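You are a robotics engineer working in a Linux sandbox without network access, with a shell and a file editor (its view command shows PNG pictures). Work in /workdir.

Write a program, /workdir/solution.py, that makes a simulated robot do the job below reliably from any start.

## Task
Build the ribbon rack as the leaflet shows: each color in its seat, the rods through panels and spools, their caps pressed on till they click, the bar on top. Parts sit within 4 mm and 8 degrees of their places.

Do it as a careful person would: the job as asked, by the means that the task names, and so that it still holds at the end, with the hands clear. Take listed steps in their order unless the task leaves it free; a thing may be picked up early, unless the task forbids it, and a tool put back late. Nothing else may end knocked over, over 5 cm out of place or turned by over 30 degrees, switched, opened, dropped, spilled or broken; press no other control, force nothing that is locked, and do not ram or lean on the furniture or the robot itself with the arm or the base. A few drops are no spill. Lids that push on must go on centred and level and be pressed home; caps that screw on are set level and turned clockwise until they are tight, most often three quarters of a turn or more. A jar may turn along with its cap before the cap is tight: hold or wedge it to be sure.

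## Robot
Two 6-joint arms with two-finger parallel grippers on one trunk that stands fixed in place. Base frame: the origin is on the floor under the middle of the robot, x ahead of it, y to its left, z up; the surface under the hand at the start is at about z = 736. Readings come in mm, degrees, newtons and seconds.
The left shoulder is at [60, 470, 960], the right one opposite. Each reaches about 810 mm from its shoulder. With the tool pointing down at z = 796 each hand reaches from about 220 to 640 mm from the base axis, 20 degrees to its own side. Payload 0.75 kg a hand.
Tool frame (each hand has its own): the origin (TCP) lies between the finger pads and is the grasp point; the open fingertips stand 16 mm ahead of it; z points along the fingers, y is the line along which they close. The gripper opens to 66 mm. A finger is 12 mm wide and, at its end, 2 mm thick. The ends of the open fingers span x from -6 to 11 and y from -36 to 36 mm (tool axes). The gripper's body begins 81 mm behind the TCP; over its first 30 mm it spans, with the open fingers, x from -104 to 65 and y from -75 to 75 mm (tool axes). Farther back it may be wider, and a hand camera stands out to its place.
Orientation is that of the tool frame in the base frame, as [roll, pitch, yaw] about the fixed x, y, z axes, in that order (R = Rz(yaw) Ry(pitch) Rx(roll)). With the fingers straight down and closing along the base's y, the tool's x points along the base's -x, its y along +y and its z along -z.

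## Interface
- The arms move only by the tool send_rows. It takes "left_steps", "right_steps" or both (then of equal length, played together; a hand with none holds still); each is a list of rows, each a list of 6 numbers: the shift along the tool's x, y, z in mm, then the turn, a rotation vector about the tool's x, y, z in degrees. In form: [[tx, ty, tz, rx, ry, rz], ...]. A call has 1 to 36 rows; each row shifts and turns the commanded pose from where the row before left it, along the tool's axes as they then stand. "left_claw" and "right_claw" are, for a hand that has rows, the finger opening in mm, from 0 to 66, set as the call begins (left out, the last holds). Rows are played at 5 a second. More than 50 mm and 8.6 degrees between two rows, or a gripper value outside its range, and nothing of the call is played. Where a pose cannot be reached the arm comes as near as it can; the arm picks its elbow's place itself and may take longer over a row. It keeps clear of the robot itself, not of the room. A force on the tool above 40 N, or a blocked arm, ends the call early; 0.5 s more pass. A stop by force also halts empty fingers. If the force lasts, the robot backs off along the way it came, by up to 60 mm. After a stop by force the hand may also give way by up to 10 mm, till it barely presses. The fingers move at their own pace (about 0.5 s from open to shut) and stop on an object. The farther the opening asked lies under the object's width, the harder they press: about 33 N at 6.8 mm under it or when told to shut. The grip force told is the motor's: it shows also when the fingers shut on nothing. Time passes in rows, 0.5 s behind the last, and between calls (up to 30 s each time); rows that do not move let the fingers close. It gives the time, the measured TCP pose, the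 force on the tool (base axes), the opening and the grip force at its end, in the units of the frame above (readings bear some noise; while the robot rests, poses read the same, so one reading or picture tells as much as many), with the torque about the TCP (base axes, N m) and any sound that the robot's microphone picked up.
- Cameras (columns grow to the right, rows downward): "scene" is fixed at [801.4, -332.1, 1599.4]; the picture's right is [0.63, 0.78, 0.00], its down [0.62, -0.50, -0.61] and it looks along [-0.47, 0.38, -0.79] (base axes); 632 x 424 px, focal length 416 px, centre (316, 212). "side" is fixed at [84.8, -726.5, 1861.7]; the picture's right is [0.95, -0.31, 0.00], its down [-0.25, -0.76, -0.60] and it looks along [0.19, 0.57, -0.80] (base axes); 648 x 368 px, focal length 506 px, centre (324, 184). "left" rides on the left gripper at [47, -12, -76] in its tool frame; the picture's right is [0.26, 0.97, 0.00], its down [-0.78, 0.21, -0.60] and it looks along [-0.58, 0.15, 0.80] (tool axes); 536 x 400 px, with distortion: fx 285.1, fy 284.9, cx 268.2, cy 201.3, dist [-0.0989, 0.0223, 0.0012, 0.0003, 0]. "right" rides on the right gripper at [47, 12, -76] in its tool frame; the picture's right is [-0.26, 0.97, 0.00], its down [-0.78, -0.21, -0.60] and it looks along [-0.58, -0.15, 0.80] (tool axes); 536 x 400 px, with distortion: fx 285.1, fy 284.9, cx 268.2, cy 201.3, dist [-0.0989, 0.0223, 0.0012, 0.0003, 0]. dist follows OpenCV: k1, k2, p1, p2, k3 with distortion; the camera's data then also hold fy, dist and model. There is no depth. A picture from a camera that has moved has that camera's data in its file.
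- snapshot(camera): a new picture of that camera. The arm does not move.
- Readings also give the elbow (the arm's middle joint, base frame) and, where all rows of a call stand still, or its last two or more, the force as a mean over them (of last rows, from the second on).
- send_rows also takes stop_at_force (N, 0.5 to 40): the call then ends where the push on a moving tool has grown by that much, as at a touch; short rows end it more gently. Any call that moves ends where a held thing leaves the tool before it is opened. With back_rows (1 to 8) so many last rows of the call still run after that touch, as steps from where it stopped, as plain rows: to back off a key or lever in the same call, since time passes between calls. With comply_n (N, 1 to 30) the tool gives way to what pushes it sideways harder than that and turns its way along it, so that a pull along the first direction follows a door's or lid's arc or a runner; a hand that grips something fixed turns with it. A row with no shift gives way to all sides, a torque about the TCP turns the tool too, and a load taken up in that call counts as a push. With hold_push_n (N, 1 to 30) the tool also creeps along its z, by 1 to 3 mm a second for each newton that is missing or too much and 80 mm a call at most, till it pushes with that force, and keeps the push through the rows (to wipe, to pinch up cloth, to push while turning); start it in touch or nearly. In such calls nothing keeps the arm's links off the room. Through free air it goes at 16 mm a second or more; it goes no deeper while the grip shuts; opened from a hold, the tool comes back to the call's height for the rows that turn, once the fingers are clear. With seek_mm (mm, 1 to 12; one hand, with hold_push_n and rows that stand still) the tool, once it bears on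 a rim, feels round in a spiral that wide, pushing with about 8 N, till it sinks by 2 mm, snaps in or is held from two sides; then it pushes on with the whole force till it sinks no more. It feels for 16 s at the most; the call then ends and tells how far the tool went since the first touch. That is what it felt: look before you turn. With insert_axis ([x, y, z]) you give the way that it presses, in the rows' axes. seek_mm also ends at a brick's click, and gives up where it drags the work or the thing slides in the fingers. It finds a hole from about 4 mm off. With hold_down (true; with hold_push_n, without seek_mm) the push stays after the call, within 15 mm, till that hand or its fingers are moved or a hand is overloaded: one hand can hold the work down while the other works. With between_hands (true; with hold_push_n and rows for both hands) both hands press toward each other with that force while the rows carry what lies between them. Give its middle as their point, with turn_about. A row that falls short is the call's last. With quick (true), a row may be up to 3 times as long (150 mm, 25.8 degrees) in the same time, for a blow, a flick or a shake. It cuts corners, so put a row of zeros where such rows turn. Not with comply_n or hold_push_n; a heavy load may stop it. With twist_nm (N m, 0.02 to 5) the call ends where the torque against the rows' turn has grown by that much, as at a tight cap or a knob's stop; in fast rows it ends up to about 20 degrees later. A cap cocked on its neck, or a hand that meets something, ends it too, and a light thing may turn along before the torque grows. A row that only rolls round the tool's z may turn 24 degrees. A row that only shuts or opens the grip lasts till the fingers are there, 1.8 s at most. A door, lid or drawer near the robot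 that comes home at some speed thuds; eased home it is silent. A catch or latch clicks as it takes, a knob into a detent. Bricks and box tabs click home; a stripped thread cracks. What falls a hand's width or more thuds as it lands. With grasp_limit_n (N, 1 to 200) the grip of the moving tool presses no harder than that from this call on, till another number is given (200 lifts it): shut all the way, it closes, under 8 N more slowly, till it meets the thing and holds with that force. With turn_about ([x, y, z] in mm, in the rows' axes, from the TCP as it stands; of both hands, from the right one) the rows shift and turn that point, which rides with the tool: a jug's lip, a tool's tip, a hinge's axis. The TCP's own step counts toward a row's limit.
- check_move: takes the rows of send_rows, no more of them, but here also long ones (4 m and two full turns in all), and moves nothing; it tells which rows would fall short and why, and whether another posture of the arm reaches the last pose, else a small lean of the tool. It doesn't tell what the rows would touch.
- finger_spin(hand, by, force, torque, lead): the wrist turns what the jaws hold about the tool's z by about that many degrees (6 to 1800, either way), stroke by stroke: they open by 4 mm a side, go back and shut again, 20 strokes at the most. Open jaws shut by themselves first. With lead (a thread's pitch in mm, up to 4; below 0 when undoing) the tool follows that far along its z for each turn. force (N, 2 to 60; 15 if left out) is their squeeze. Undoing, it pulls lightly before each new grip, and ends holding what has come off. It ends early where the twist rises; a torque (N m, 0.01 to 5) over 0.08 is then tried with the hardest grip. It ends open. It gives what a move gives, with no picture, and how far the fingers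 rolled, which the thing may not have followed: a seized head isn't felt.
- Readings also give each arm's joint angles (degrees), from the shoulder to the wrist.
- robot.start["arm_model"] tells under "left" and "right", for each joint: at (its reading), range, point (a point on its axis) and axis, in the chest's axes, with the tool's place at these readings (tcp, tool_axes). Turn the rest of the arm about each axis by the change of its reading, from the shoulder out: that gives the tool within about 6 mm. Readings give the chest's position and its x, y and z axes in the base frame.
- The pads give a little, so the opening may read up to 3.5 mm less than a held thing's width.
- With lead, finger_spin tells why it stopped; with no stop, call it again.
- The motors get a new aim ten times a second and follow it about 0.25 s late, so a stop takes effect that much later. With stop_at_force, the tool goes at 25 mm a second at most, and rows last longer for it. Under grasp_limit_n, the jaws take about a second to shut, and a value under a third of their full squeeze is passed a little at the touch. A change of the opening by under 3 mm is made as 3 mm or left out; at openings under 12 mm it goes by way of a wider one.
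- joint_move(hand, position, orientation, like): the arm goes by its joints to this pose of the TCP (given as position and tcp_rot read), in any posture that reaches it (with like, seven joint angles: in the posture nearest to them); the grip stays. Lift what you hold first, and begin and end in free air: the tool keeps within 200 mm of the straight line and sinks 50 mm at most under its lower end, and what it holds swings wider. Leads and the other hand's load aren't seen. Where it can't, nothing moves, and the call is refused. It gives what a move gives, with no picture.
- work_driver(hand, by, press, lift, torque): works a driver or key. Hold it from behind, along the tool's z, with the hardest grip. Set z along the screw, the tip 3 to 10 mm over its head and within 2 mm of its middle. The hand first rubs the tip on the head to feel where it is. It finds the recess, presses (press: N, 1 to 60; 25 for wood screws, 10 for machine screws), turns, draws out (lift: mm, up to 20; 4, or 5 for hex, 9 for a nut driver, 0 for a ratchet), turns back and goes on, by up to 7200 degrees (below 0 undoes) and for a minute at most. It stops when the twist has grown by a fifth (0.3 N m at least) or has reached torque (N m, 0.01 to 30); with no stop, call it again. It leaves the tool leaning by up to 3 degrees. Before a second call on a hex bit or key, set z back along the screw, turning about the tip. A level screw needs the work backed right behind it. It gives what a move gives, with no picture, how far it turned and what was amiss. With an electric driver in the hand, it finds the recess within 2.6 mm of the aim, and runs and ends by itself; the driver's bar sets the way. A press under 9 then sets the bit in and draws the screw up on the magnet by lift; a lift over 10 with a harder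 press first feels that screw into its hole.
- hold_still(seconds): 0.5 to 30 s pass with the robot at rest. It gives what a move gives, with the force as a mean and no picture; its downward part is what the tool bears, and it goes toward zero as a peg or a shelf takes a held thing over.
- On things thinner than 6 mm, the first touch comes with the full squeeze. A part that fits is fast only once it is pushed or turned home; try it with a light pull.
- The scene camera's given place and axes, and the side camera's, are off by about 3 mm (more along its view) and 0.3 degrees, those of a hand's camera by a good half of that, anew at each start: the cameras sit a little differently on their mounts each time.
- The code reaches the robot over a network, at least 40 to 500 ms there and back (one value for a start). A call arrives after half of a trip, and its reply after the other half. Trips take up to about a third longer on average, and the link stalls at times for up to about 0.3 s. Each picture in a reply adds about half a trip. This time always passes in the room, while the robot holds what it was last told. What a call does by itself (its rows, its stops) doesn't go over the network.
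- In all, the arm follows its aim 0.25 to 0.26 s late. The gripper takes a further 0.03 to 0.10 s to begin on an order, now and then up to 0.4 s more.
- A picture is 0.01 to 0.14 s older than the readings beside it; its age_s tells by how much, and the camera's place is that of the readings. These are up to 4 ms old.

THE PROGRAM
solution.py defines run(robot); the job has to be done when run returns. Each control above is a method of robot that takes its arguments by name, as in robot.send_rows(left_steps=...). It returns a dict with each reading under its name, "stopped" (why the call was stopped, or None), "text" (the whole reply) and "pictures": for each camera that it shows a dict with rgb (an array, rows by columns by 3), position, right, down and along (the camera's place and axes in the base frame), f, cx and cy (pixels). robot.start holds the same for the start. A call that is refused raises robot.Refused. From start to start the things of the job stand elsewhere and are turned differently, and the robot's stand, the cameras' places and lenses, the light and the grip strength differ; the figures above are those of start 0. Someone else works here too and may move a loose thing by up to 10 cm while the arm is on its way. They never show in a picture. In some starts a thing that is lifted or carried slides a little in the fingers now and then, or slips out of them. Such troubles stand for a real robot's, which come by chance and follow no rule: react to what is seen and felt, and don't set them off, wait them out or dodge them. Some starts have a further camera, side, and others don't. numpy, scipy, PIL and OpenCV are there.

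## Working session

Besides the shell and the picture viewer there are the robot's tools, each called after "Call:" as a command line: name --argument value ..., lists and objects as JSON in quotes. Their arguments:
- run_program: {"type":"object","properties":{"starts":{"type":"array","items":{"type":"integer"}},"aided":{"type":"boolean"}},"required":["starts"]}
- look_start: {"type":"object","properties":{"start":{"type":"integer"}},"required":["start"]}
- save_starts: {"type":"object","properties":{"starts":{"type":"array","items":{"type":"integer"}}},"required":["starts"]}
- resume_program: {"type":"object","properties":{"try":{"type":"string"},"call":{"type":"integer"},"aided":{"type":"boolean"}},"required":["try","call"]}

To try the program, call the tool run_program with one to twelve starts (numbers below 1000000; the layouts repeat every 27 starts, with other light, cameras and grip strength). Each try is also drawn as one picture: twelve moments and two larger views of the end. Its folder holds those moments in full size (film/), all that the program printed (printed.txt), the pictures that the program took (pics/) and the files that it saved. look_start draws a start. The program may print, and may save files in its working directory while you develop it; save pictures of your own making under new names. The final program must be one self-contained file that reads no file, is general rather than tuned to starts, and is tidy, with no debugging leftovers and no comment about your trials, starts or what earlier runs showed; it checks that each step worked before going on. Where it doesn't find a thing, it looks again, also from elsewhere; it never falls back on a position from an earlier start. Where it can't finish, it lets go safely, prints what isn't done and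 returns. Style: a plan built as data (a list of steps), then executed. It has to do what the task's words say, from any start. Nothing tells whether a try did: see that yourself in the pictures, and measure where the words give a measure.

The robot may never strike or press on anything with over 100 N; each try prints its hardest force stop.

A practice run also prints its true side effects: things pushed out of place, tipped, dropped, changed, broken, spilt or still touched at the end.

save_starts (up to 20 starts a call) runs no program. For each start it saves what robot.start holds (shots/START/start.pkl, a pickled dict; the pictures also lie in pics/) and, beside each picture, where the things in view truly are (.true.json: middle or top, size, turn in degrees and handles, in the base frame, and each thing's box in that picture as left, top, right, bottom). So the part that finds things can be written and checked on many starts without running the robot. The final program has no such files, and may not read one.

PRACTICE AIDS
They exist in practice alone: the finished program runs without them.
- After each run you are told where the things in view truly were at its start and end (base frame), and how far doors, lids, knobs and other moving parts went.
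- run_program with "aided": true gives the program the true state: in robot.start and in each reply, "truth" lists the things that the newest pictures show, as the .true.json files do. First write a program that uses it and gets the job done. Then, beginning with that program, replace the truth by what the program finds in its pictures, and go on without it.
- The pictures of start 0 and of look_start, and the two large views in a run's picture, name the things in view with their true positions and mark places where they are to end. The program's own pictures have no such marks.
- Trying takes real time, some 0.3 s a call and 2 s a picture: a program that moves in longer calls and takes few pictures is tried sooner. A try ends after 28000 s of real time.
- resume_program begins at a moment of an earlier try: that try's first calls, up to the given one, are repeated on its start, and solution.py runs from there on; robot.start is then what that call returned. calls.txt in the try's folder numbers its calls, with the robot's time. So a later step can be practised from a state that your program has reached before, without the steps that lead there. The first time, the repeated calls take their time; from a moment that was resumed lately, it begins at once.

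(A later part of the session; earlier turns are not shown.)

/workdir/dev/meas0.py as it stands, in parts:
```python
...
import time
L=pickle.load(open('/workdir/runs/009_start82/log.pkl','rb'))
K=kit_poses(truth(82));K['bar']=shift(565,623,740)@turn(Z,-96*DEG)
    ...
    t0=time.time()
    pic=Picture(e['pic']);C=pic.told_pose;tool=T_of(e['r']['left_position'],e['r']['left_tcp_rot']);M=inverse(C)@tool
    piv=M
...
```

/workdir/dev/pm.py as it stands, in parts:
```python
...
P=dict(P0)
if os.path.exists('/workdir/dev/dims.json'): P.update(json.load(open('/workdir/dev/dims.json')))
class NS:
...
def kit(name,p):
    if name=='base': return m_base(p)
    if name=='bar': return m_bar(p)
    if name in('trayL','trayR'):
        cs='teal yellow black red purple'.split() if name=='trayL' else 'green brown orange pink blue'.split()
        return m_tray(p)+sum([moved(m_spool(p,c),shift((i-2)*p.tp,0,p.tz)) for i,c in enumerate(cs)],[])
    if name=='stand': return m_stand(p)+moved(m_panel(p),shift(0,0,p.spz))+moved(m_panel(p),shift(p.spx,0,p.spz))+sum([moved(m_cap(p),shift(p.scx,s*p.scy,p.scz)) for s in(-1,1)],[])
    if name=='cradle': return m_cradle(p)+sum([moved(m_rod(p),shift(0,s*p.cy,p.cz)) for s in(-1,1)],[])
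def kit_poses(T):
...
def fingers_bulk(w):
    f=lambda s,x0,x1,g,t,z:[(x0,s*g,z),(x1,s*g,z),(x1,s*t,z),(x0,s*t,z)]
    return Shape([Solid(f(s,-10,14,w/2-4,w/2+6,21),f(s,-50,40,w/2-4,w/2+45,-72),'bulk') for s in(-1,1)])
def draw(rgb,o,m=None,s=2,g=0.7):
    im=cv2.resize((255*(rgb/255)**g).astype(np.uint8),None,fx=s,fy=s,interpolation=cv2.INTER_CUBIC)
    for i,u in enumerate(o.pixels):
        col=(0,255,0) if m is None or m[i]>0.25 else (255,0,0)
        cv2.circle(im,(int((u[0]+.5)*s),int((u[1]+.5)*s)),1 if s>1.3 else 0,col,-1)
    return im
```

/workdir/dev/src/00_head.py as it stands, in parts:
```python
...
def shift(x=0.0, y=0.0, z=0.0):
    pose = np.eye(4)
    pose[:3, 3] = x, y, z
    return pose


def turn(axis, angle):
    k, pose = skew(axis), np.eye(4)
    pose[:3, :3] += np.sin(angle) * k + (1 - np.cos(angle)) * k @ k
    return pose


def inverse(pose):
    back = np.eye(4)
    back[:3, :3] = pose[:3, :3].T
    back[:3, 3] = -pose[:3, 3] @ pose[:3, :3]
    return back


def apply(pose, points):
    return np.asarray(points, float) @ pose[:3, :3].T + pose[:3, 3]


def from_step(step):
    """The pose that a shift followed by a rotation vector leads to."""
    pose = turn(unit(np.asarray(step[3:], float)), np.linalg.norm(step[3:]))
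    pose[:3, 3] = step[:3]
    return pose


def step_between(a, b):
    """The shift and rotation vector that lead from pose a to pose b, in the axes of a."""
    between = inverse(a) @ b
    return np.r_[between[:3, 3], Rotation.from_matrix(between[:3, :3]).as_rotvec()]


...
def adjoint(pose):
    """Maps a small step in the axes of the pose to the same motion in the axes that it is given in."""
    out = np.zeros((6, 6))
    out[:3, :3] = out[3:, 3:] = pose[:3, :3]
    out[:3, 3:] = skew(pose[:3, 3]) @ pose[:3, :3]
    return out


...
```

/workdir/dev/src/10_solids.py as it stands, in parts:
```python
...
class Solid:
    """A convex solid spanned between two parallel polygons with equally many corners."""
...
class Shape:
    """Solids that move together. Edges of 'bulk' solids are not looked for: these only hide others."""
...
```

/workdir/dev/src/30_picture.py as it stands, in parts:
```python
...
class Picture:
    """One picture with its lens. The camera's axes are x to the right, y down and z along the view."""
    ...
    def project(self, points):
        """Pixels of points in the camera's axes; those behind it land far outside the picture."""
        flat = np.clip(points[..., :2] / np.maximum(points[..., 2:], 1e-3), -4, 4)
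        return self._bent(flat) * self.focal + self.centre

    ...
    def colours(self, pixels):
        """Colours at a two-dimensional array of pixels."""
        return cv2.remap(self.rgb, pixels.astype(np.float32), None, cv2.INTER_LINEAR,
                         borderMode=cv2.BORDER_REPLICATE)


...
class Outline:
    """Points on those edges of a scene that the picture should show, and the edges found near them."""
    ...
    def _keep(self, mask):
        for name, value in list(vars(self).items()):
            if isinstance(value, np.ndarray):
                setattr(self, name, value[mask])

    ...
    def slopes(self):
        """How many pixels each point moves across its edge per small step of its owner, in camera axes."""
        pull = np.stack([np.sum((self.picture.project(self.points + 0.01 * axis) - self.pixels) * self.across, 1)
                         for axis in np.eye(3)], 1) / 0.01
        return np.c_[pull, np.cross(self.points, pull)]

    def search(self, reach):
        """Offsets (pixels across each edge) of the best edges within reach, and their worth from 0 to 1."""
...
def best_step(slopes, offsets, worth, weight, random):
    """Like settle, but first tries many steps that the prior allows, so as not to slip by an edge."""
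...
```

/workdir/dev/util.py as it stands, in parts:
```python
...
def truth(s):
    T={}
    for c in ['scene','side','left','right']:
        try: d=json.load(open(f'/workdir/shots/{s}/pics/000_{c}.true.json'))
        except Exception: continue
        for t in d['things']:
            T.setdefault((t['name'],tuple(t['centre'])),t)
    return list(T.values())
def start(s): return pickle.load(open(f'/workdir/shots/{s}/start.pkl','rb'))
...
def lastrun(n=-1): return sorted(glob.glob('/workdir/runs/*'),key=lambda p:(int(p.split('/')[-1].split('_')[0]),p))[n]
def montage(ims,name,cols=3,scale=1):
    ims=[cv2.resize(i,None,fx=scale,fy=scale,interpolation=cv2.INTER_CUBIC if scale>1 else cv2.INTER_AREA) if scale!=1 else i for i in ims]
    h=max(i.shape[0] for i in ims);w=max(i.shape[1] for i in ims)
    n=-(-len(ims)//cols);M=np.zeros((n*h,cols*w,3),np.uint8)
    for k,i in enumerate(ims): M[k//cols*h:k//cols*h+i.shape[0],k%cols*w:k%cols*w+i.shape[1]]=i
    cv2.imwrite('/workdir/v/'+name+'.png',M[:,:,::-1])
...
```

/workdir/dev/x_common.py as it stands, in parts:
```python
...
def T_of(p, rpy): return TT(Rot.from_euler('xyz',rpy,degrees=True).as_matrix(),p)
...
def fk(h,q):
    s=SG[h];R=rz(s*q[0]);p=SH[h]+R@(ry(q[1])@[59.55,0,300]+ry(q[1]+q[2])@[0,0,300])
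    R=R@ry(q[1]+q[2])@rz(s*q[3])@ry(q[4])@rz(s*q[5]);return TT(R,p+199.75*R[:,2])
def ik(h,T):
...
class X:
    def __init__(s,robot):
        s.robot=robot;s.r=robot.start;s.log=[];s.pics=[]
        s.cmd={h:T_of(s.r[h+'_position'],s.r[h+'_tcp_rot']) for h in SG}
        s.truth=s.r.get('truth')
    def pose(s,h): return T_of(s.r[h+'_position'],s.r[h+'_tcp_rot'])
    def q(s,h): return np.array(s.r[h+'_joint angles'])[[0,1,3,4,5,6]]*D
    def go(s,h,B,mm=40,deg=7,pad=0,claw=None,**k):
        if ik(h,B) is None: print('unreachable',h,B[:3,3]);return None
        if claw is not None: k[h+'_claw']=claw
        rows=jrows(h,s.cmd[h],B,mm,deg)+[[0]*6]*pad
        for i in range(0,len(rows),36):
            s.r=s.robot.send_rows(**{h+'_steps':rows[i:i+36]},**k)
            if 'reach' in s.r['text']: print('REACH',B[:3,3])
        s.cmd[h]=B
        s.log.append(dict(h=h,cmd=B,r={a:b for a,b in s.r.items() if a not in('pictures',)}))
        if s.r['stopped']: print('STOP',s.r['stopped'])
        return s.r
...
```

```bash
cd /workdir/dev; python3 - <<'E'
from util import *
from x_common import *
L=pickle.load(open(lastrun()+'/log.pkl','rb'))
def lab(k):
    im=L['pics'][k]['pic']['rgb'][::-1,::-1].copy();im=(255*(im/255)**0.55).astype(np.uint8);cv2.putText(im,str(k),(5,25),0,0.8,(255,255,0),2);return im
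print([(k,p['tag']) for k,p in enumerate(L['pics'])])
montage([lab(k) for k,p in enumerate(L['pics']) if p['tag'] in('grip',) or k in (2,4,6,10)],'a',4,0.9)
print([(p['r'][p['cam']+'_gripper_width'],p['r'][p['cam']+'_grip_force']) for p in L['pics'] if p['tag']=='finger'])
def jac(h,q):
    T=fk(h,q);J=[]
    for i in range(6):
        U=fk(h,q+1e-6*np.eye(6)[i]);J.append(np.r_[(U[:3,3]-T[:3,3])/1e-3,Rot.from_matrix(U[:3,:3]@T[:3,:3].T).as_rotvec()/1e-6])
    return np.array(J).T
for l in L['log']:
    if l.get('tag')=='step':
        h='right';r=l['r'];q=np.array(r[h+'_joint angles'])[[0,1,3,4,5,6]];qc=ik(h,l['cmd'])/D
        print(q,qc-q,jac(h,q*D).T@np.r_[r[h+'_ft_force'],r[h+'_wrist_torque']])
E
```

```text
[(0, ''), (1, ''), (2, 'finger'), (3, 'finger'), (4, 'finger'), (5, 'finger'), (6, 'finger'), (7, 'finger'), (8, 'finger'), (9, 'finger'), (10, 'finger'), (11, 'finger'), (12, 'finger'), (13, 'finger'), (14, 'cap'), (15, 'cap'), (16, 'cap'), (17, 'cap'), (18, 'cap'), (19, 'cap'), (20, 'cap'), (21, 'cap'), (22, 'cap'), (23, 'panel'), (24, 'panel'), (25, 'panel'), (26, 'panel'), (27, 'panel'), (28, 'panel'), (29, 'base'), (30, 'base'), (31, 'base'), (32, 'base'), (33, 'base'), (34, 'base'), (35, 'spool'), (36, 'spool'), (37, 'spool'), (38, 'spool'), (39, 'spool'), (40, 'rod'), (41, 'rod'), (42, 'rod'), (43, 'rod'), (44, 'rod'), (45, 'rod'), (46, 'rod'), (47, 'grip'), (48, 'grip'), (49, 'grip'), (50, 'grip')]
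[(50.0, 0.0), (35.0, 0.0), (19.9, 0.1), (8.0, 0.1), (0.0, 25.8), (65.8, 0.0), (50.0, 0.0), (35.0, 0.1), (19.9, 0.0), (8.0, 0.2), (0.0, 26.2), (65.8, 0.1)]
[45.8 36.3 68.7  0.7 61.1 45.7] [ 0.35 -0.32 -0.12  0.62 -0.47  0.08] [-0.19  1.05  3.02 -0.15  2.05 -0.04]
[45.9 36.4 68.6  0.7 61.1 45.7] [ 0.32 -0.27 -0.17  0.77 -0.32  0.23] [ 0.3   0.63  2.39  0.01  1.69 -0.08]
[46.  36.7 68.1  0.7 61.8 45.8] [ 0.3  -0.42  0.18  0.92 -0.87  0.28] [-0.26  1.21  3.36 -0.21  2.18 -0.09]
[46.1 36.8 68.   0.7 61.8 45.9] [ 0.27 -0.37  0.13  1.07 -0.72  0.33] [-0.25  1.06  3.18 -0.21  2.2  -0.1 ]
[46.2 37.  67.9  1.  61.9 46.4] [ 0.25 -0.42  0.08  0.92 -0.67 -0.02] [-0.41  1.07  2.99 -0.26  2.   -0.09]
[46.3 37.  67.9  1.  61.9 46.6] [ 0.22 -0.27 -0.07  1.07 -0.52 -0.07] [-0.1   0.27  2.32 -0.15  1.85 -0.08]
[46.3 37.2 67.8  1.3 61.9 46.6] [ 0.3  -0.32 -0.12  0.92 -0.37  0.08] [-0.22  0.67  2.82 -0.22  2.04 -0.1 ]
[46.3 37.4 67.6  1.7 62.1 46.5] [ 0.37 -0.37 -0.07  0.67 -0.42  0.33] [ 0.3   1.42  3.58 -0.05  2.3  -0.09]
[46.4 37.4 67.6  1.7 62.1 46.5] [ 0.35 -0.22 -0.22  0.82 -0.27  0.48] [-0.17  0.67  2.63 -0.2   1.92 -0.1 ]
[46.5 37.9 67.   1.7 62.8 47.2] [ 0.32 -0.57  0.23  0.97 -0.82 -0.07] [-0.61  1.03  3.22 -0.27  2.18 -0.05]
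[46.7 37.9 67.   1.7 62.8 47.3] [ 0.2  -0.42  0.08  1.12 -0.67 -0.02] [-0.14  1.58  3.52 -0.14  2.24 -0.09]
[46.7 38.1 66.9  2.1 62.9 47.3] [ 0.27 -0.47  0.03  0.87 -0.62  0.13] [ 0.19  0.8   2.72 -0.09  1.9  -0.09]
[46.7 38.1 66.7  2.2 63.  47.3] [ 0.17 -0.67  0.43  0.57 -0.92 -0.07] [-0.04  0.99  3.16 -0.11  2.17 -0.02]
[46.7 38.1 66.7  2.2 62.5 47.1] [ 0.07 -0.87  0.63  0.37 -0.62 -0.07] [ 0.02 -0.64 -0.73  0.13 -0.32  0.08]
[46.7 38.1 66.7  1.6 62.5 47.1] [-0.03 -1.07  0.83  0.77 -0.82 -0.27] [ 0.32 -0.78 -1.06  0.15 -0.49 -0.01]
[46.7 38.1 66.9  1.5 62.  47.1] [-0.13 -1.27  0.83  0.67 -0.52 -0.47] [-0.07 -1.23 -2.52  0.05 -1.52  0.03]
[46.7 38.1 66.9  1.1 62.2 46.8] [-0.23 -1.47  1.03  0.87 -0.92 -0.37] [ 0.07  0.24 -0.81  0.19 -0.82  0.11]
[46.7 38.1 66.9  1.  62.1 46.7] [-0.33 -1.67  1.23  0.77 -1.02 -0.47] [-0.25 -0.52 -2.55  0.02 -1.83  0.03]
[46.5 38.1 67.1  0.9 61.9 46.6] [-0.23 -1.87  1.23  0.67 -1.02 -0.57] [-0.3  -0.45 -2.13  0.05 -1.58  0.1 ]
[46.4 38.  67.4  0.7 61.6 46.1] [-0.23 -1.97  1.13  0.67 -0.92 -0.27] [ 0.13 -0.5  -3.37  0.04 -2.49  0.04]
[46.3 37.8 67.7  0.5 61.  45.9] [-0.23 -1.97  1.03  0.67 -0.52 -0.27] [ 0.41  0.06 -2.81  0.24 -2.31  0.07]
[46.2 37.6 67.9  0.4 61.  45.9] [-0.23 -1.97  1.03  0.57 -0.72 -0.47] [-0.   -0.71 -3.26  0.12 -2.32  0.09]
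[46.2 37.5 68.   0.3 60.9 45.9] [-0.33 -2.07  1.13  0.47 -0.82 -0.67] [ 0.31 -0.1  -2.36  0.25 -1.92  0.1 ]
[46.  37.4 68.   0.  60.9 45.3] [-0.23 -2.17  1.33  0.57 -1.02 -0.27] [ 0.36  0.1  -2.42  0.23 -2.    0.1 ]
[45.9 36.9 68.5 -0.1 60.3 45.2] [-0.23 -1.87  1.03  0.47 -0.62 -0.37] [ 0.55 -0.19 -2.77  0.28 -2.11  0.09]
[45.9 36.8 68.5 -0.6 60.4 45.2] [-0.33 -1.97  1.23  0.77 -0.92 -0.57] [-0.18  0.1  -2.57  0.04 -2.14  0.08]
[45.7 36.5 69.1 -0.6 59.8 44.7] [-0.23 -1.87  0.83  0.57 -0.52 -0.27] [ 0.32 -0.23 -3.04  0.2  -2.32  0.08]
[45.6 36.4 69.1 -0.9 59.7 44.7] [-0.23 -1.97  1.03  0.67 -0.62 -0.47] [ 0.08  0.33 -2.28  0.09 -1.9   0.03]
[45.4 36.2 69.2 -0.9 59.7 44.5] [-0.13 -1.97  1.13  0.47 -0.82 -0.47] [-0.19 -0.49 -3.09  0.03 -2.27  0.11]
[45.4 36.1 69.4 -1.2 59.5 44.1] [-0.23 -2.07  1.13  0.57 -0.82 -0.27] [ 0.44 -0.08 -2.84  0.25 -2.19  0.1 ]
[45.4 36.1 69.4 -1.1 60.2 44.1] [-0.08 -1.77  0.83  0.77 -1.22  0.03] [ 0.45  1.69  1.6   0.1   0.58 -0.02]
[45.4 36.1 69.4 -1.1 60.2 44.6] [ 0.07 -1.47  0.53  1.07 -0.92 -0.17] [-0.09  0.94  0.8  -0.08  0.33 -0.07]
[45.4 36.1 69.3 -0.8 60.5 44.6] [ 0.22 -1.17  0.33  1.07 -0.92  0.13] [-0.23  1.42  2.14 -0.15  1.15 -0.09]
[45.6 36.1 69.2 -0.4 60.4 45.2] [ 0.17 -0.87  0.13  0.97 -0.52 -0.17] [-0.08  0.8   1.23 -0.1   0.73 -0.1 ]
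[45.7 36.1 68.8  0.  61.  45.3] [ 0.22 -0.57  0.23  0.87 -0.82  0.03] [ 0.04  0.81  2.53 -0.09  1.74 -0.11]
[45.8 36.3 68.7  0.4 61.1 45.3] [ 0.27 -0.47  0.03  0.77 -0.62  0.33] [-0.58  0.64  2.18 -0.33  1.52 -0.09]
[46.  36.3 68.7  0.6 61.1 46. ] [ 0.22 -0.17 -0.27  0.87 -0.32 -0.07] [-0.41  0.4   1.9  -0.28  1.41 -0.13]
[46.1 36.8 68.1  0.9 61.6 46.1] [ 0.27 -0.37  0.03  0.87 -0.52  0.13] [-0.26  0.78  2.94 -0.23  2.05 -0.09]
[46.2 36.8 68.1  1.3 61.6 46.2] [ 0.32 -0.07 -0.27  0.77 -0.22  0.33] [-0.09  0.85  2.92 -0.16  2.03 -0.08]
[48.5 41.2 63.8  5.3 65.8 50.3] [ 0.07 -0.37 -0.07  0.87 -0.32  0.33] [ 0.13  1.13  3.31 -0.17  2.29 -0.08]
[48.5 41.2 63.8  5.3 65.8 50.3] [ 0.07 -0.37 -0.07  0.87 -0.32  0.33] [ 0.46  1.36  3.34 -0.08  2.22 -0.08]
[43.8 32.6 72.9 -4.6 56.2 41. ] [-0.23 -1.77  0.83  0.77 -0.72 -0.37] [ 0.5  -0.33 -2.66  0.22 -1.86  0.1 ]
[43.8 32.6 72.9 -4.6 56.2 41. ] [-0.23 -1.77  0.83  0.77 -0.72 -0.37] [ 0.21  0.   -2.52  0.11 -1.9   0.11]
[46.1 36.2 68.6  0.5 61.3 45.7] [-0.03 -0.37  0.13  0.67 -0.82 -0.07] [-0.05  1.06  3.05 -0.07  2.01  0.01]
```

View /workdir/v/a.png

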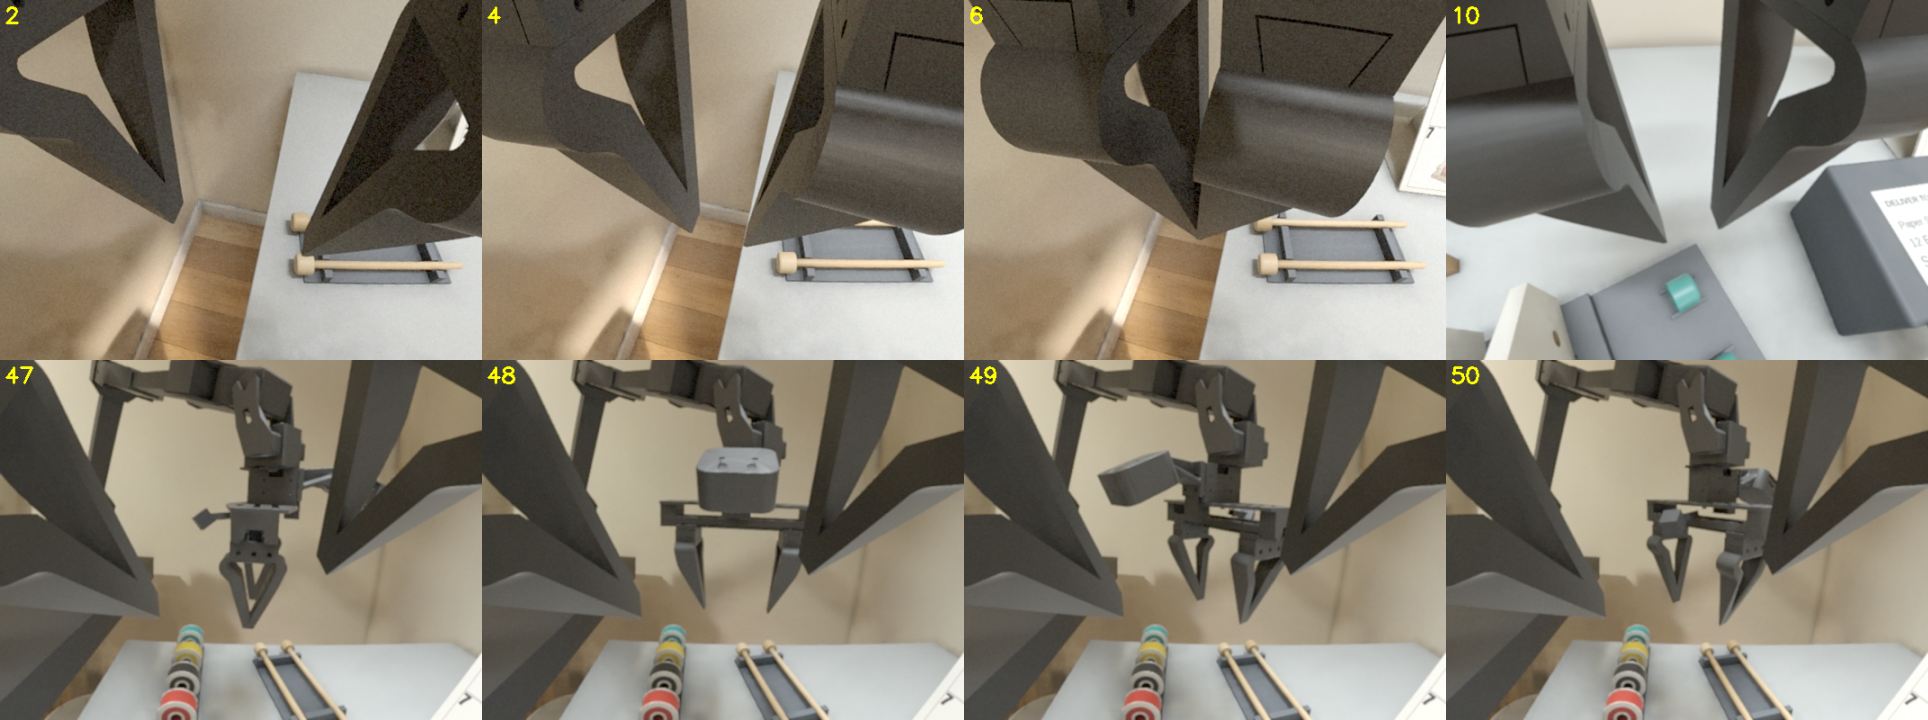

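```bash
cd /workdir/dev; cat > ba.py <<'E'
from pm import *
from util import *
from x_common import T_of
import sys
rng=np.random.default_rng(0)
RUNS={'009_start82':82,'010_start27':27}
FIX=set('bl bw pw pt al aw ah kr tp spx tl tw'.split())|{k for k in P if k[0]=='f'}
def load():
    V=[];KK={}
    for r,s in RUNS.items():
        L=pickle.load(open(f'/workdir/runs/{r}/log.pkl','rb'));KK[r]=kit_poses(truth(s))
        for k,e in enumerate(L['pics']):
            h=e['cam']
            if h not in HANDS or e['tag'] in('grip','finger') or (s==82 and k>=27): continue
            pic=Picture(e['pic']);tool=T_of(e['r'][h+'_position'],e['r'][h+'_tcp_rot'])
            V.append(dict(run=r,k=k,h=h,pic=pic,rgb=e['pic']['rgb'],M=inverse(pic.told_pose)@tool,tool=tool,d=np.zeros(6),tag=e['tag'],skip=['bar'] if s==82 and k>14 else [],q=np.array(e['r'][h+'_joint angles'])[[0,1,3,4,5,6]]*DEG))
    return V,KK
def cam(v): return v['tool']@from_step(v['d'])@inverse(v['M'])
if __name__=='__main__':
    V,KK=load();kd={(r,n):np.zeros(4) for r in KK for n in KK[r]}
    if os.path.exists('ba_state.pkl'):
        ds,kd=pickle.load(open('ba_state.pkl','rb'))
        for v,d in zip(V,ds): v['d']=d
    for a in sys.argv[2:]: k,x=a.split('=');P[k]=float(x)
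    kp=lambda r,n:KK[r][n]@shift(*kd[r,n][:3])@turn(Z,kd[r,n][3])
    names=[k for k in P if k not in FIX];kits=list(KK[V[0]['run']])
    for sig in eval(sys.argv[1]):
        SH={n:Shape(kit(n,NS(P))) for n in kits}
        dE={}
        for j,k in enumerate(names):
            for n in kits:
                d=(Shape(kit(n,NS({**P,k:P[k]+.01}))).edges[:,:2]-SH[n].edges[:,:2])/.01
                if np.abs(d).max()>1e-6: dE.setdefault(n,[]).append((j,d))
        groups=sorted({(v['run'],v['h']) for v in V})
        nP=len(names);kidx={k:nP+4*i for i,k in enumerate(kd)};g0=nP+4*len(kd);v0=g0+6*len(groups);N=v0+6*len(V)
        H=np.zeros((N,N));g=np.zeros(N);ms=[];rs=[]
        for i,v in enumerate(V):
            ks=[n for n in kits if n not in v['skip']]
            mk=lambda:Outline(v['pic'],[(SH[n],inverse(cam(v))@kp(v['run'],n)) for n in ks]+[(fingers_bulk(66),v['M'])],range(len(ks)),3)
            if sig==0:
                v['d']=np.median([u['d'] for u in V if (u['run'],u['h'])==(v['run'],v['h'])],0)
                for sp,sa,reach in ((3,1.5,30),(1,.5,8)):
                    o=mk();A=adjoint(v['M'])@np.diag([sp]*3+[sa*DEG]*3);off,w=o.search(reach)
                    st,inf,m=best_step(o.slopes()@A,off,w,np.where(o.bold,.15,.05),rng)
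                    v['d']=step_between(v['tool'],cam(v)@inverse(from_step(A@st))@v['M'])
                continue
            o=mk();off,w=o.search(int(3*sig+2));S=o.slopes();J=np.zeros((len(S),N))
            J[:,v0+6*i:v0+6*i+6]=-S@adjoint(v['M'])
            for a,n in enumerate(ks):
                m=o.owner==a;T=inverse(cam(v))@kp(v['run'],n)
                J[m,kidx[v['run'],n]:kidx[v['run'],n]+4]=(S[m]@adjoint(T))[:,[0,1,2,5]]
                for j,d in dE.get(n,[]):
                    e=d[o.edge[m]];sh=o.share[m][:,None];J[m,j]=np.sum(S[m,:3]*((e[:,0]*(1-sh)+e[:,1]*sh)@T[:3,:3].T),1)
            votes=w*np.exp(-.5*(off/sig)**2);mt=votes.sum(1);aim=(votes*off).sum(1)/np.maximum(mt,1e-9)
            W=np.where(o.bold,.3,.15)*mt/(mt+.25)/sig**2
            H+=J.T@(J*W[:,None]);g+=J.T@(W*aim);ms.append(mt.mean());rs.append(np.sqrt((W*aim**2).sum()/W.sum()));v['o']=o;v['m']=mt
        if sig==0: continue
        H[range(nP),range(nP)]+=1/2.**2
        for k,i in kidx.items():
            w=1/np.array([.5,.5,.2,.4*DEG])**2;H[range(i,i+4),range(i,i+4)]+=w;g[i:i+4]-=w*kd[k]
        for i,v in enumerate(V):
            w=1/np.array([1.5]*3+[.7*DEG]*3)**2;a=v0+6*i+np.arange(6);b=g0+6*groups.index((v['run'],v['h']))+np.arange(6)
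            H[a,a]+=w;H[b,b]+=w;H[a,b]-=w;H[b,a]-=w;g[a]-=w*v['d'];g[b]+=w*v['d']
        x=np.linalg.solve(H,g)
        for j,k in enumerate(names): P[k]+=x[j]
        for k,i in kidx.items(): kd[k]+=x[i:i+4]
        for i,v in enumerate(V): v['d']+=x[v0+6*i:v0+6*i+6]
    print(sig,np.mean(ms),np.mean(rs),np.round(ms,2))
    sd=np.sqrt(np.diag(np.linalg.inv(H)))
    print(' '.join(f'{k}={P[k]:.2f}'+('?' if sd[j]>.3 else '') for j,k in enumerate(names)))
    json.dump(P,open('dims.json','w'));pickle.dump(([v['d'] for v in V],kd),open('ba_state.pkl','wb'))
    pickle.dump([(v['run'],v['k'],draw(v['rgb'],v['o'],v['m'],2)[::-1,::-1]) for v in V],open('/tmp/ov.pkl','wb'))
E
rm -f ba_state.pkl dims.json; time python3 ba.py "[0,0,5,5,4,4,3,3,3,2,2,2,1.5,1.5,1,1]" st0=-25 stw=57 stw2=57 scx=135 scy=28 ph=80 spz=20 sth=20 ps=50 ptop=22 row=36 cl0=0 cl1=158 cx0=14 cx1=142
python3 - <<'E'
from util import *
O=pickle.load(open('/tmp/ov.pkl','rb'))
montage([im[140:700,240:880] for r,k,im in O if (r[:3],k) in (('009',22),('009',11),('010',17),('010',42),('010',38),('010',27))],'a',3)
E
```

```text
1 0.5350553434331226 0.5119631180056257 [0.8  0.69 0.67 0.7  0.54 0.55 0.53 0.44 0.54 0.54 0.46 0.51 0.15 0.56 0.58 0.56 0.55 0.62 0.53 0.54 0.55 0.47 0.53 0.55 0.54 0.46 0.53 0.49 0.52 0.45 0.55 0.45 0.44 0.46 0.56 0.47 0.42 0.56 0.52
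 0.52 0.52 0.47 0.54 0.42 0.5  0.47 0.62 0.52 0.52 0.51 0.5  0.77 0.69 0.59 0.62 0.57 0.55 0.56]
bt=17.65 row=36.04 ro=20.17 ri=20.30 rf=20.00 rh=6.85 rl=67.00? pitch=26.10 dw=16.64 dt=-0.22 dh=13.29? ds=13.37 mx=75.42 mt=5.78 mw=25.74 sr=23.06 sw=11.10 sb=21.69 sf=1.37 s1=16.83 s2=9.53 s3=6.15 ph=80.69 ps=44.86 ptop=24.03 nw=6.77 nd=14.17 hy=36.12 hz=22.34 hr=4.52 kl=16.93 rr=3.83 rlen=172.25? tip=4.40? tr=1.13? cr=10.63 cl=8.59 cb=10.87 ax=75.35? an=6.21? ad=0.53 tyl=122.95 tyw=24.01 tyt=4.74 tz=28.57 st0=-25.01 st1=75.07 st2=164.77 stw=59.76 sth=17.16 stt=6.97 stw2=59.81 spz=18.66 scx=134.76 scy=28.86 scz=18.57 cl0=-8.37 cl1=163.23? cw=40.25 ct=3.77 cx0=15.93 cx1=140.25 cb_=3.73 ch=21.63 cy=26.04 cz=20.78 cg=3.86 cw2=40.11
real	0m51.880s
user	1m20.380s
sys	0m0.863s
```

View /workdir/v/a.png

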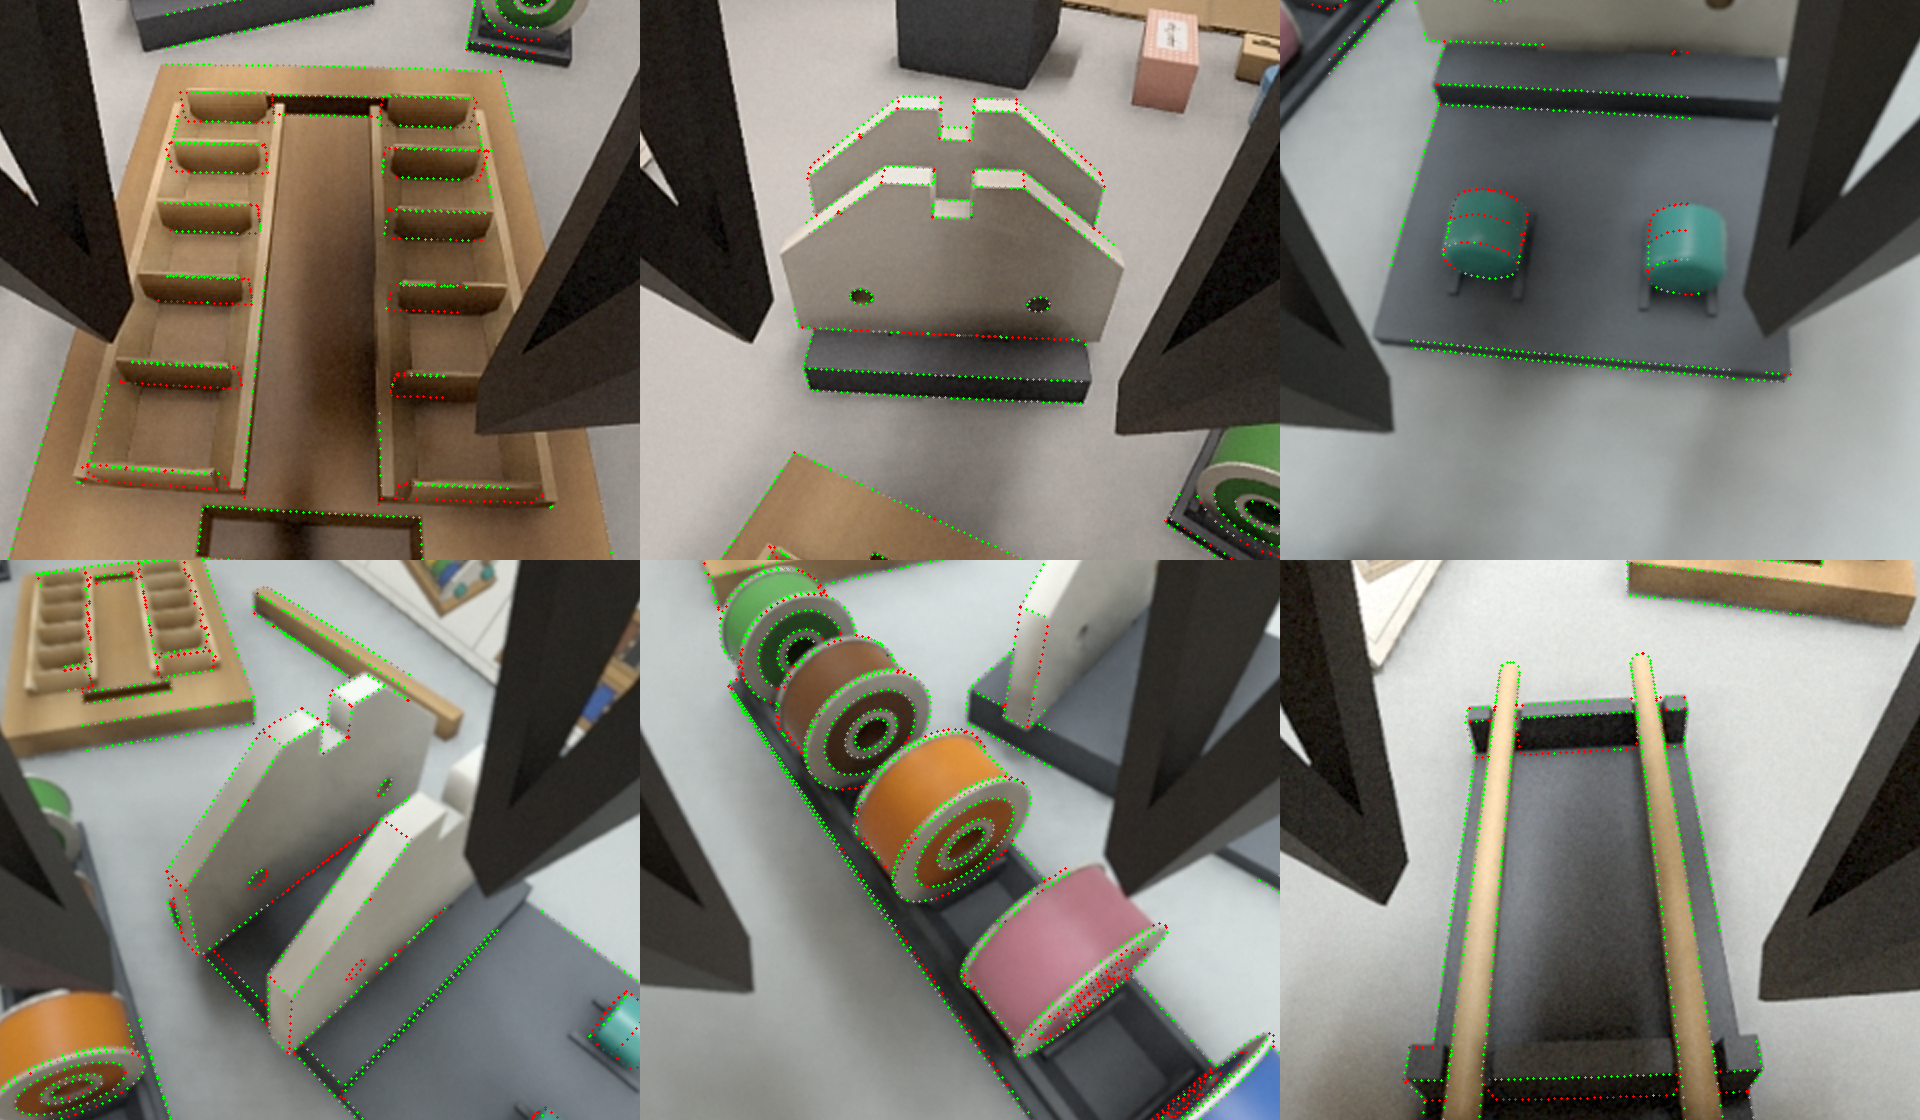

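```bash
cd /workdir/dev; export OMP_NUM_THREADS=1 OPENBLAS_NUM_THREADS=1; cat > fing.py <<'E'
from pm import *
from util import *
from x_common import T_of
import sys
rng=np.random.default_rng(0)
V=[]
L=pickle.load(open('/workdir/runs/010_start27/log.pkl','rb'))
def add(g,h,pic,r):
    p=Picture(pic);V.append(dict(g=(g,h),pic=p,rgb=pic['rgb'],M=inverse(p.told_pose)@T_of(r[h+'_position'],r[h+'_tcp_rot']),w=r[h+'_gripper_width']))
for e in L['pics']:
    if e['tag']=='finger': add('r',e['cam'],e['pic'],e['r'])
for s in range(30):
    st=start(s)
    for h in HANDS: add(s,h,st['pictures'][h],st)
for h in HANDS:
    Ms=[inverse(v['M']) for v in V if v['g'][1]==h];M=Ms[0]@from_step(np.mean([step_between(Ms[0],m) for m in Ms],0));print(h,np.round(M[:3],4).tolist())
    for v in V:
        if v['g'][1]==h: v['M']=inverse(M)
F=dict(z0=16,a0=-1,b0=5,g0=0,t0=1.5,a1=-14,b1=18,g1=1,t1=12)
if os.path.exists('fing.json'): F=json.load(open('fing.json'))
def finger(F,w,full=False):
    p=NS(F);S=[]
    for s in(-1,1):
        f=lambda x0,x1,g,t,z:[(x0,s*(w/2+g),z),(x1,s*(w/2+g),z),(x1,s*(w/2+t),z),(x0,s*(w/2+t),z)]
        S.append(Solid(f(p.a0,p.b0,p.g0,p.t0,p.z0),f(p.a1,p.b1,p.g1,p.t1,-20),'finger'))
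        S.append(Solid(f(-20,24,1,18,-27),f(-22,26,2,21,-38),'finger' if full else 'bulk'))
        S.append(Solid(f(-22,26,2,21,-38),f(-18,22,2,23,-72),'finger' if full else 'bulk'))
    return Shape(S)
G=sorted({v['g'] for v in V},key=str);d={g:np.zeros(6) for g in G};names=list(F);sd=np.array([1.7,1.7,2.5]+[.17*DEG]*3)
def outl(v,full=False):
    sh=finger(F,v['w'],full);T=from_step(d[v['g']])@v['M'];o=Outline(v['pic'],[(sh,T)],[0],3)
    if not full: o._keep(o.bold&(apply(inverse(T),o.points)[:,2]>-15))
    return o,sh,T
for sig in [0,0,5,4,3,0,3,2,2,1.5,1,1,1]:
    N=len(names)+6*len(G);H=np.zeros((N,N));g=np.zeros(N);ms=[]
    for v in V:
        o,sh,T=outl(v);S=o.slopes()
        if sig==0:
            if v['w']>60:
                off,w=o.search(25);st,_,_=best_step(S*sd,off,w,np.full(len(S),.3),rng);d[v['g']]+=sd*st
            continue
        off,w=o.search(int(3*sig+2));J=np.zeros((len(S),N));i=len(names)+6*G.index(v['g']);J[:,i:i+6]=S
        for j,k in enumerate(names):
            e=((finger({**F,k:F[k]+.01},v['w']).edges-sh.edges)/.01)[o.edge];u=o.share[:,None];J[:,j]=np.sum(S[:,:3]*((e[:,0]*(1-u)+e[:,1]*u)@T[:3,:3].T),1)
        votes=w*np.exp(-.5*(off/sig)**2);mt=votes.sum(1);aim=(votes*off).sum(1)/np.maximum(mt,1e-9);W=.3*mt/(mt+.25)/sig**2
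        H+=J.T@(J*W[:,None]);g+=J.T@(W*aim);ms.append((mt.mean(),np.sqrt((W*aim**2).sum()/W.sum())))
    if sig==0: continue
    n=len(names);H[range(n),range(n)]+=.1
    for k,gg in enumerate(G): a=n+6*k+np.arange(6);H[a,a]+=1/sd**2;g[a]-=d[gg]/sd**2
    x=np.linalg.solve(H,g)
    for j,k in enumerate(names): F[k]+=x[j]
    for k,gg in enumerate(G): d[gg]+=x[n+6*k:n+6*k+6]
print({k:round(float(x),2) for k,x in F.items()},np.mean(ms,0),np.round(np.sqrt(np.diag(np.linalg.inv(H)))[:9],2));print(np.std(list(d.values()),0)/[1,1,1,DEG,DEG,DEG],[np.mean([d[g] for g in G if g[1]==h],0)[:3] for h in HANDS])
json.dump(F,open('fing.json','w'))
montage([draw(V[i]['rgb'],outl(V[i],True)[0],None,1.4,.55)[::-1,::-1] for i in (0,2,4,5,7,8,11,13)],'a',4,.64)
E
python3 fing.py & python3 ba.py "[1.2,1.2,1,1,1,.8,.8,.8,.7,.7,.7,.7]" bt=18 ro=21 ri=17.5 rf=11 rh=7 rl=66 dw=15 dt=1.2 dh=14 ds=11.5 kl=18 rr=4 rlen=172 tip=6 tr=2 cr=11 cl=9 cb=4.5 ad=6 cg=5 sb=22 sth=18 stt=7 scz=18; wait
```

```text
left [[0.2556, -0.7755, -0.5773, 46.5461], [0.9668, 0.2053, 0.1523, -13.7472], [0.0004, -0.597, 0.8022, -75.26]]
right [[-0.2564, -0.7754, -0.5771, 49.1393], [0.9666, -0.2055, -0.1533, 11.5303], [0.0003, -0.5971, 0.8022, -75.7998]]
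{'z0': 16.0, 'a0': -0.83, 'b0': 9.57, 'g0': 0.02, 't0': -0.18, 'a1': -13.35, 'b1': 15.71, 'g1': 3.37, 't1': 19.68} [0.8  0.28] [0.4  0.28 0.28 0.08 0.29 0.39 0.33 0.13 0.89]
[1.04 1.04 2.22 0.02 0.03 0.07] [array([-1.65,  0.52,  0.95]), array([-1.34, -0.59, -1.07])]
0.7 0.5245412896137724 0.38080969098676004 [0.76 0.67 0.65 0.69 0.49 0.49 0.49 0.44 0.49 0.52 0.47 0.52 0.25 0.54 0.56 0.52 0.52 0.6  0.49 0.55 0.52 0.49 0.52 0.52 0.59 0.6  0.6  0.51 0.52 0.5  0.58 0.44 0.41 0.51 0.53 0.46 0.41 0.54 0.49
 0.49 0.47 0.43 0.51 0.41 0.48 0.42 0.61 0.5  0.5  0.47 0.47 0.71 0.68 0.54 0.59 0.58 0.56 0.57]
bt=17.85 row=36.08 ro=20.26 ri=17.23 rf=10.37 rh=7.28 rl=67.00 pitch=26.22 dw=14.15 dt=1.46 dh=12.76 ds=10.13 mx=75.49 mt=5.76 mw=25.80 sr=22.94 sw=11.20 sb=21.72 sf=1.50 s1=16.81 s2=9.53 s3=6.22 ph=81.06 ps=45.26 ptop=24.05 nw=6.75 nd=14.14 hy=36.10 hz=22.75 hr=4.52 kl=16.87 rr=3.86 rlen=172.28? tip=4.29? tr=1.68? cr=10.77 cl=8.51 cb=3.94? ax=74.97? an=6.74? ad=0.52 tyl=122.98 tyw=23.94 tyt=4.84 tz=28.54 st0=-24.92 st1=75.11 st2=164.87 stw=59.80 sth=17.18 stt=6.98 stw2=59.86 spz=18.33 scx=134.83 scy=28.90 scz=18.51 cl0=-7.17 cl1=163.46 cw=40.19 ct=4.59 cx0=16.03 cx1=140.74 cb_=3.90 ch=21.77 cy=26.10 cz=20.71 cg=3.87 cw2=40.20
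```

View /workdir/v/a.png

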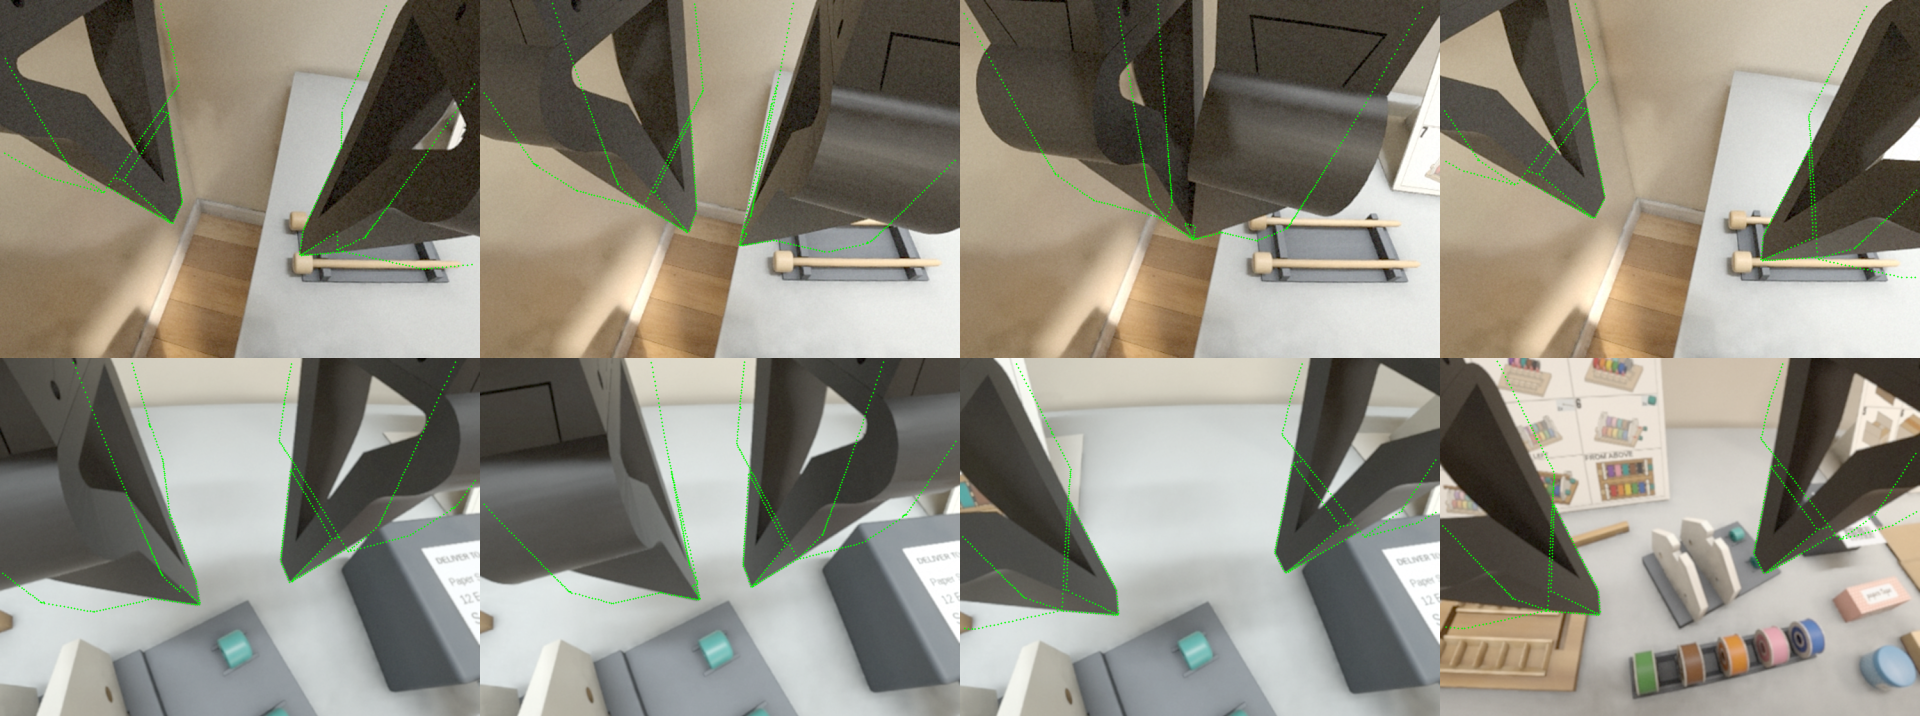

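```bash
cd /workdir/dev; export OMP_NUM_THREADS=1 OPENBLAS_NUM_THREADS=1; python3 - <<'E'
from pm import *
from util import *
from x_common import T_of
for h in HANDS:
    Ms=[]
    for s in range(100):
        st=start(s);Ms.append(inverse(T_of(st[h+'_position'],st[h+'_tcp_rot']))@Picture(st['pictures'][h]).told_pose)
    d=np.array([step_between(Ms[0],m) for m in Ms]);print(h,d.mean(0)/[1,1,1,DEG,DEG,DEG],d.std(0)/[1,1,1,DEG,DEG,DEG],[np.round(m[:3,3],1) for m in Ms[:3]],np.round((Ms[0]@from_step(d.mean(0)))[:3],4).tolist())
L=pickle.load(open('/workdir/runs/010_start27/log.pkl','rb'));ims=[]
for k,ax,off in ((47,0,-43),(47,0,0),(48,1,0)):
    e=L['pics'][k];pic=Picture(e['pic']);T=inverse(pic.told_pose)@T_of(e['r']['left_position'],e['r']['left_tcp_rot'])
    print(inverse(T)[:3,3])
    s=2.5;a,z=np.meshgrid(np.arange(-130,110,1/s),np.arange(-250,40,1/s));p=np.zeros(a.shape+(3,));p[...,ax]=a;p[...,1-ax]=off;p[...,2]=z
    pic.rgb=e['pic']['rgb'].astype(np.float32)
    im=(255*(pic.colours(pic.project(apply(T,p)))/255)**.5).astype(np.uint8)
    for v in range(-120,110,20):
        for w in range(-240,40,20): cv2.circle(im,(int((v+130)*s),int((w+250)*s)),1 if v and w else 2,(0,255,0),-1)
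        cv2.putText(im,str(v),(int((v+130)*s)-12,12),0,.4,(255,255,0))
    for w in range(-240,40,20): cv2.putText(im,str(w),(0,int((w+250)*s)),0,.4,(255,255,0))
    ims.append(im)
montage(ims,'a',3)
E
```

```text
left [-0.22  0.27  0.09 -0.03  0.03  0.07] [0.17 0.19 0.13 0.06 0.07 0.06] [array([ 46.9, -13.6, -75.1]), array([ 46.6, -13.7, -75.1]), array([ 46.4, -13.9, -75.4])] [[0.2558, -0.7757, -0.5769, 46.5454], [0.9667, 0.2053, 0.1526, -13.7353], [0.0, -0.5968, 0.8024, -75.2222]]
right [ 0.13  0.03 -0.03 -0.02  0.02  0.02] [0.15 0.16 0.15 0.06 0.06 0.05] [array([ 49.2,  11.4, -75.8]), array([ 49.1,  11.5, -75.7]), array([ 49.1,  11.5, -75.8])] [[-0.2562, -0.7756, -0.5769, 49.1852], [0.9666, -0.2056, -0.1529, 11.5199], [0.0, -0.5968, 0.8024, -75.8135]]
[  -0.52 -264.78 -105.62]
[  -0.52 -264.78 -105.62]
[-265.01   -4.45 -103.49]
```

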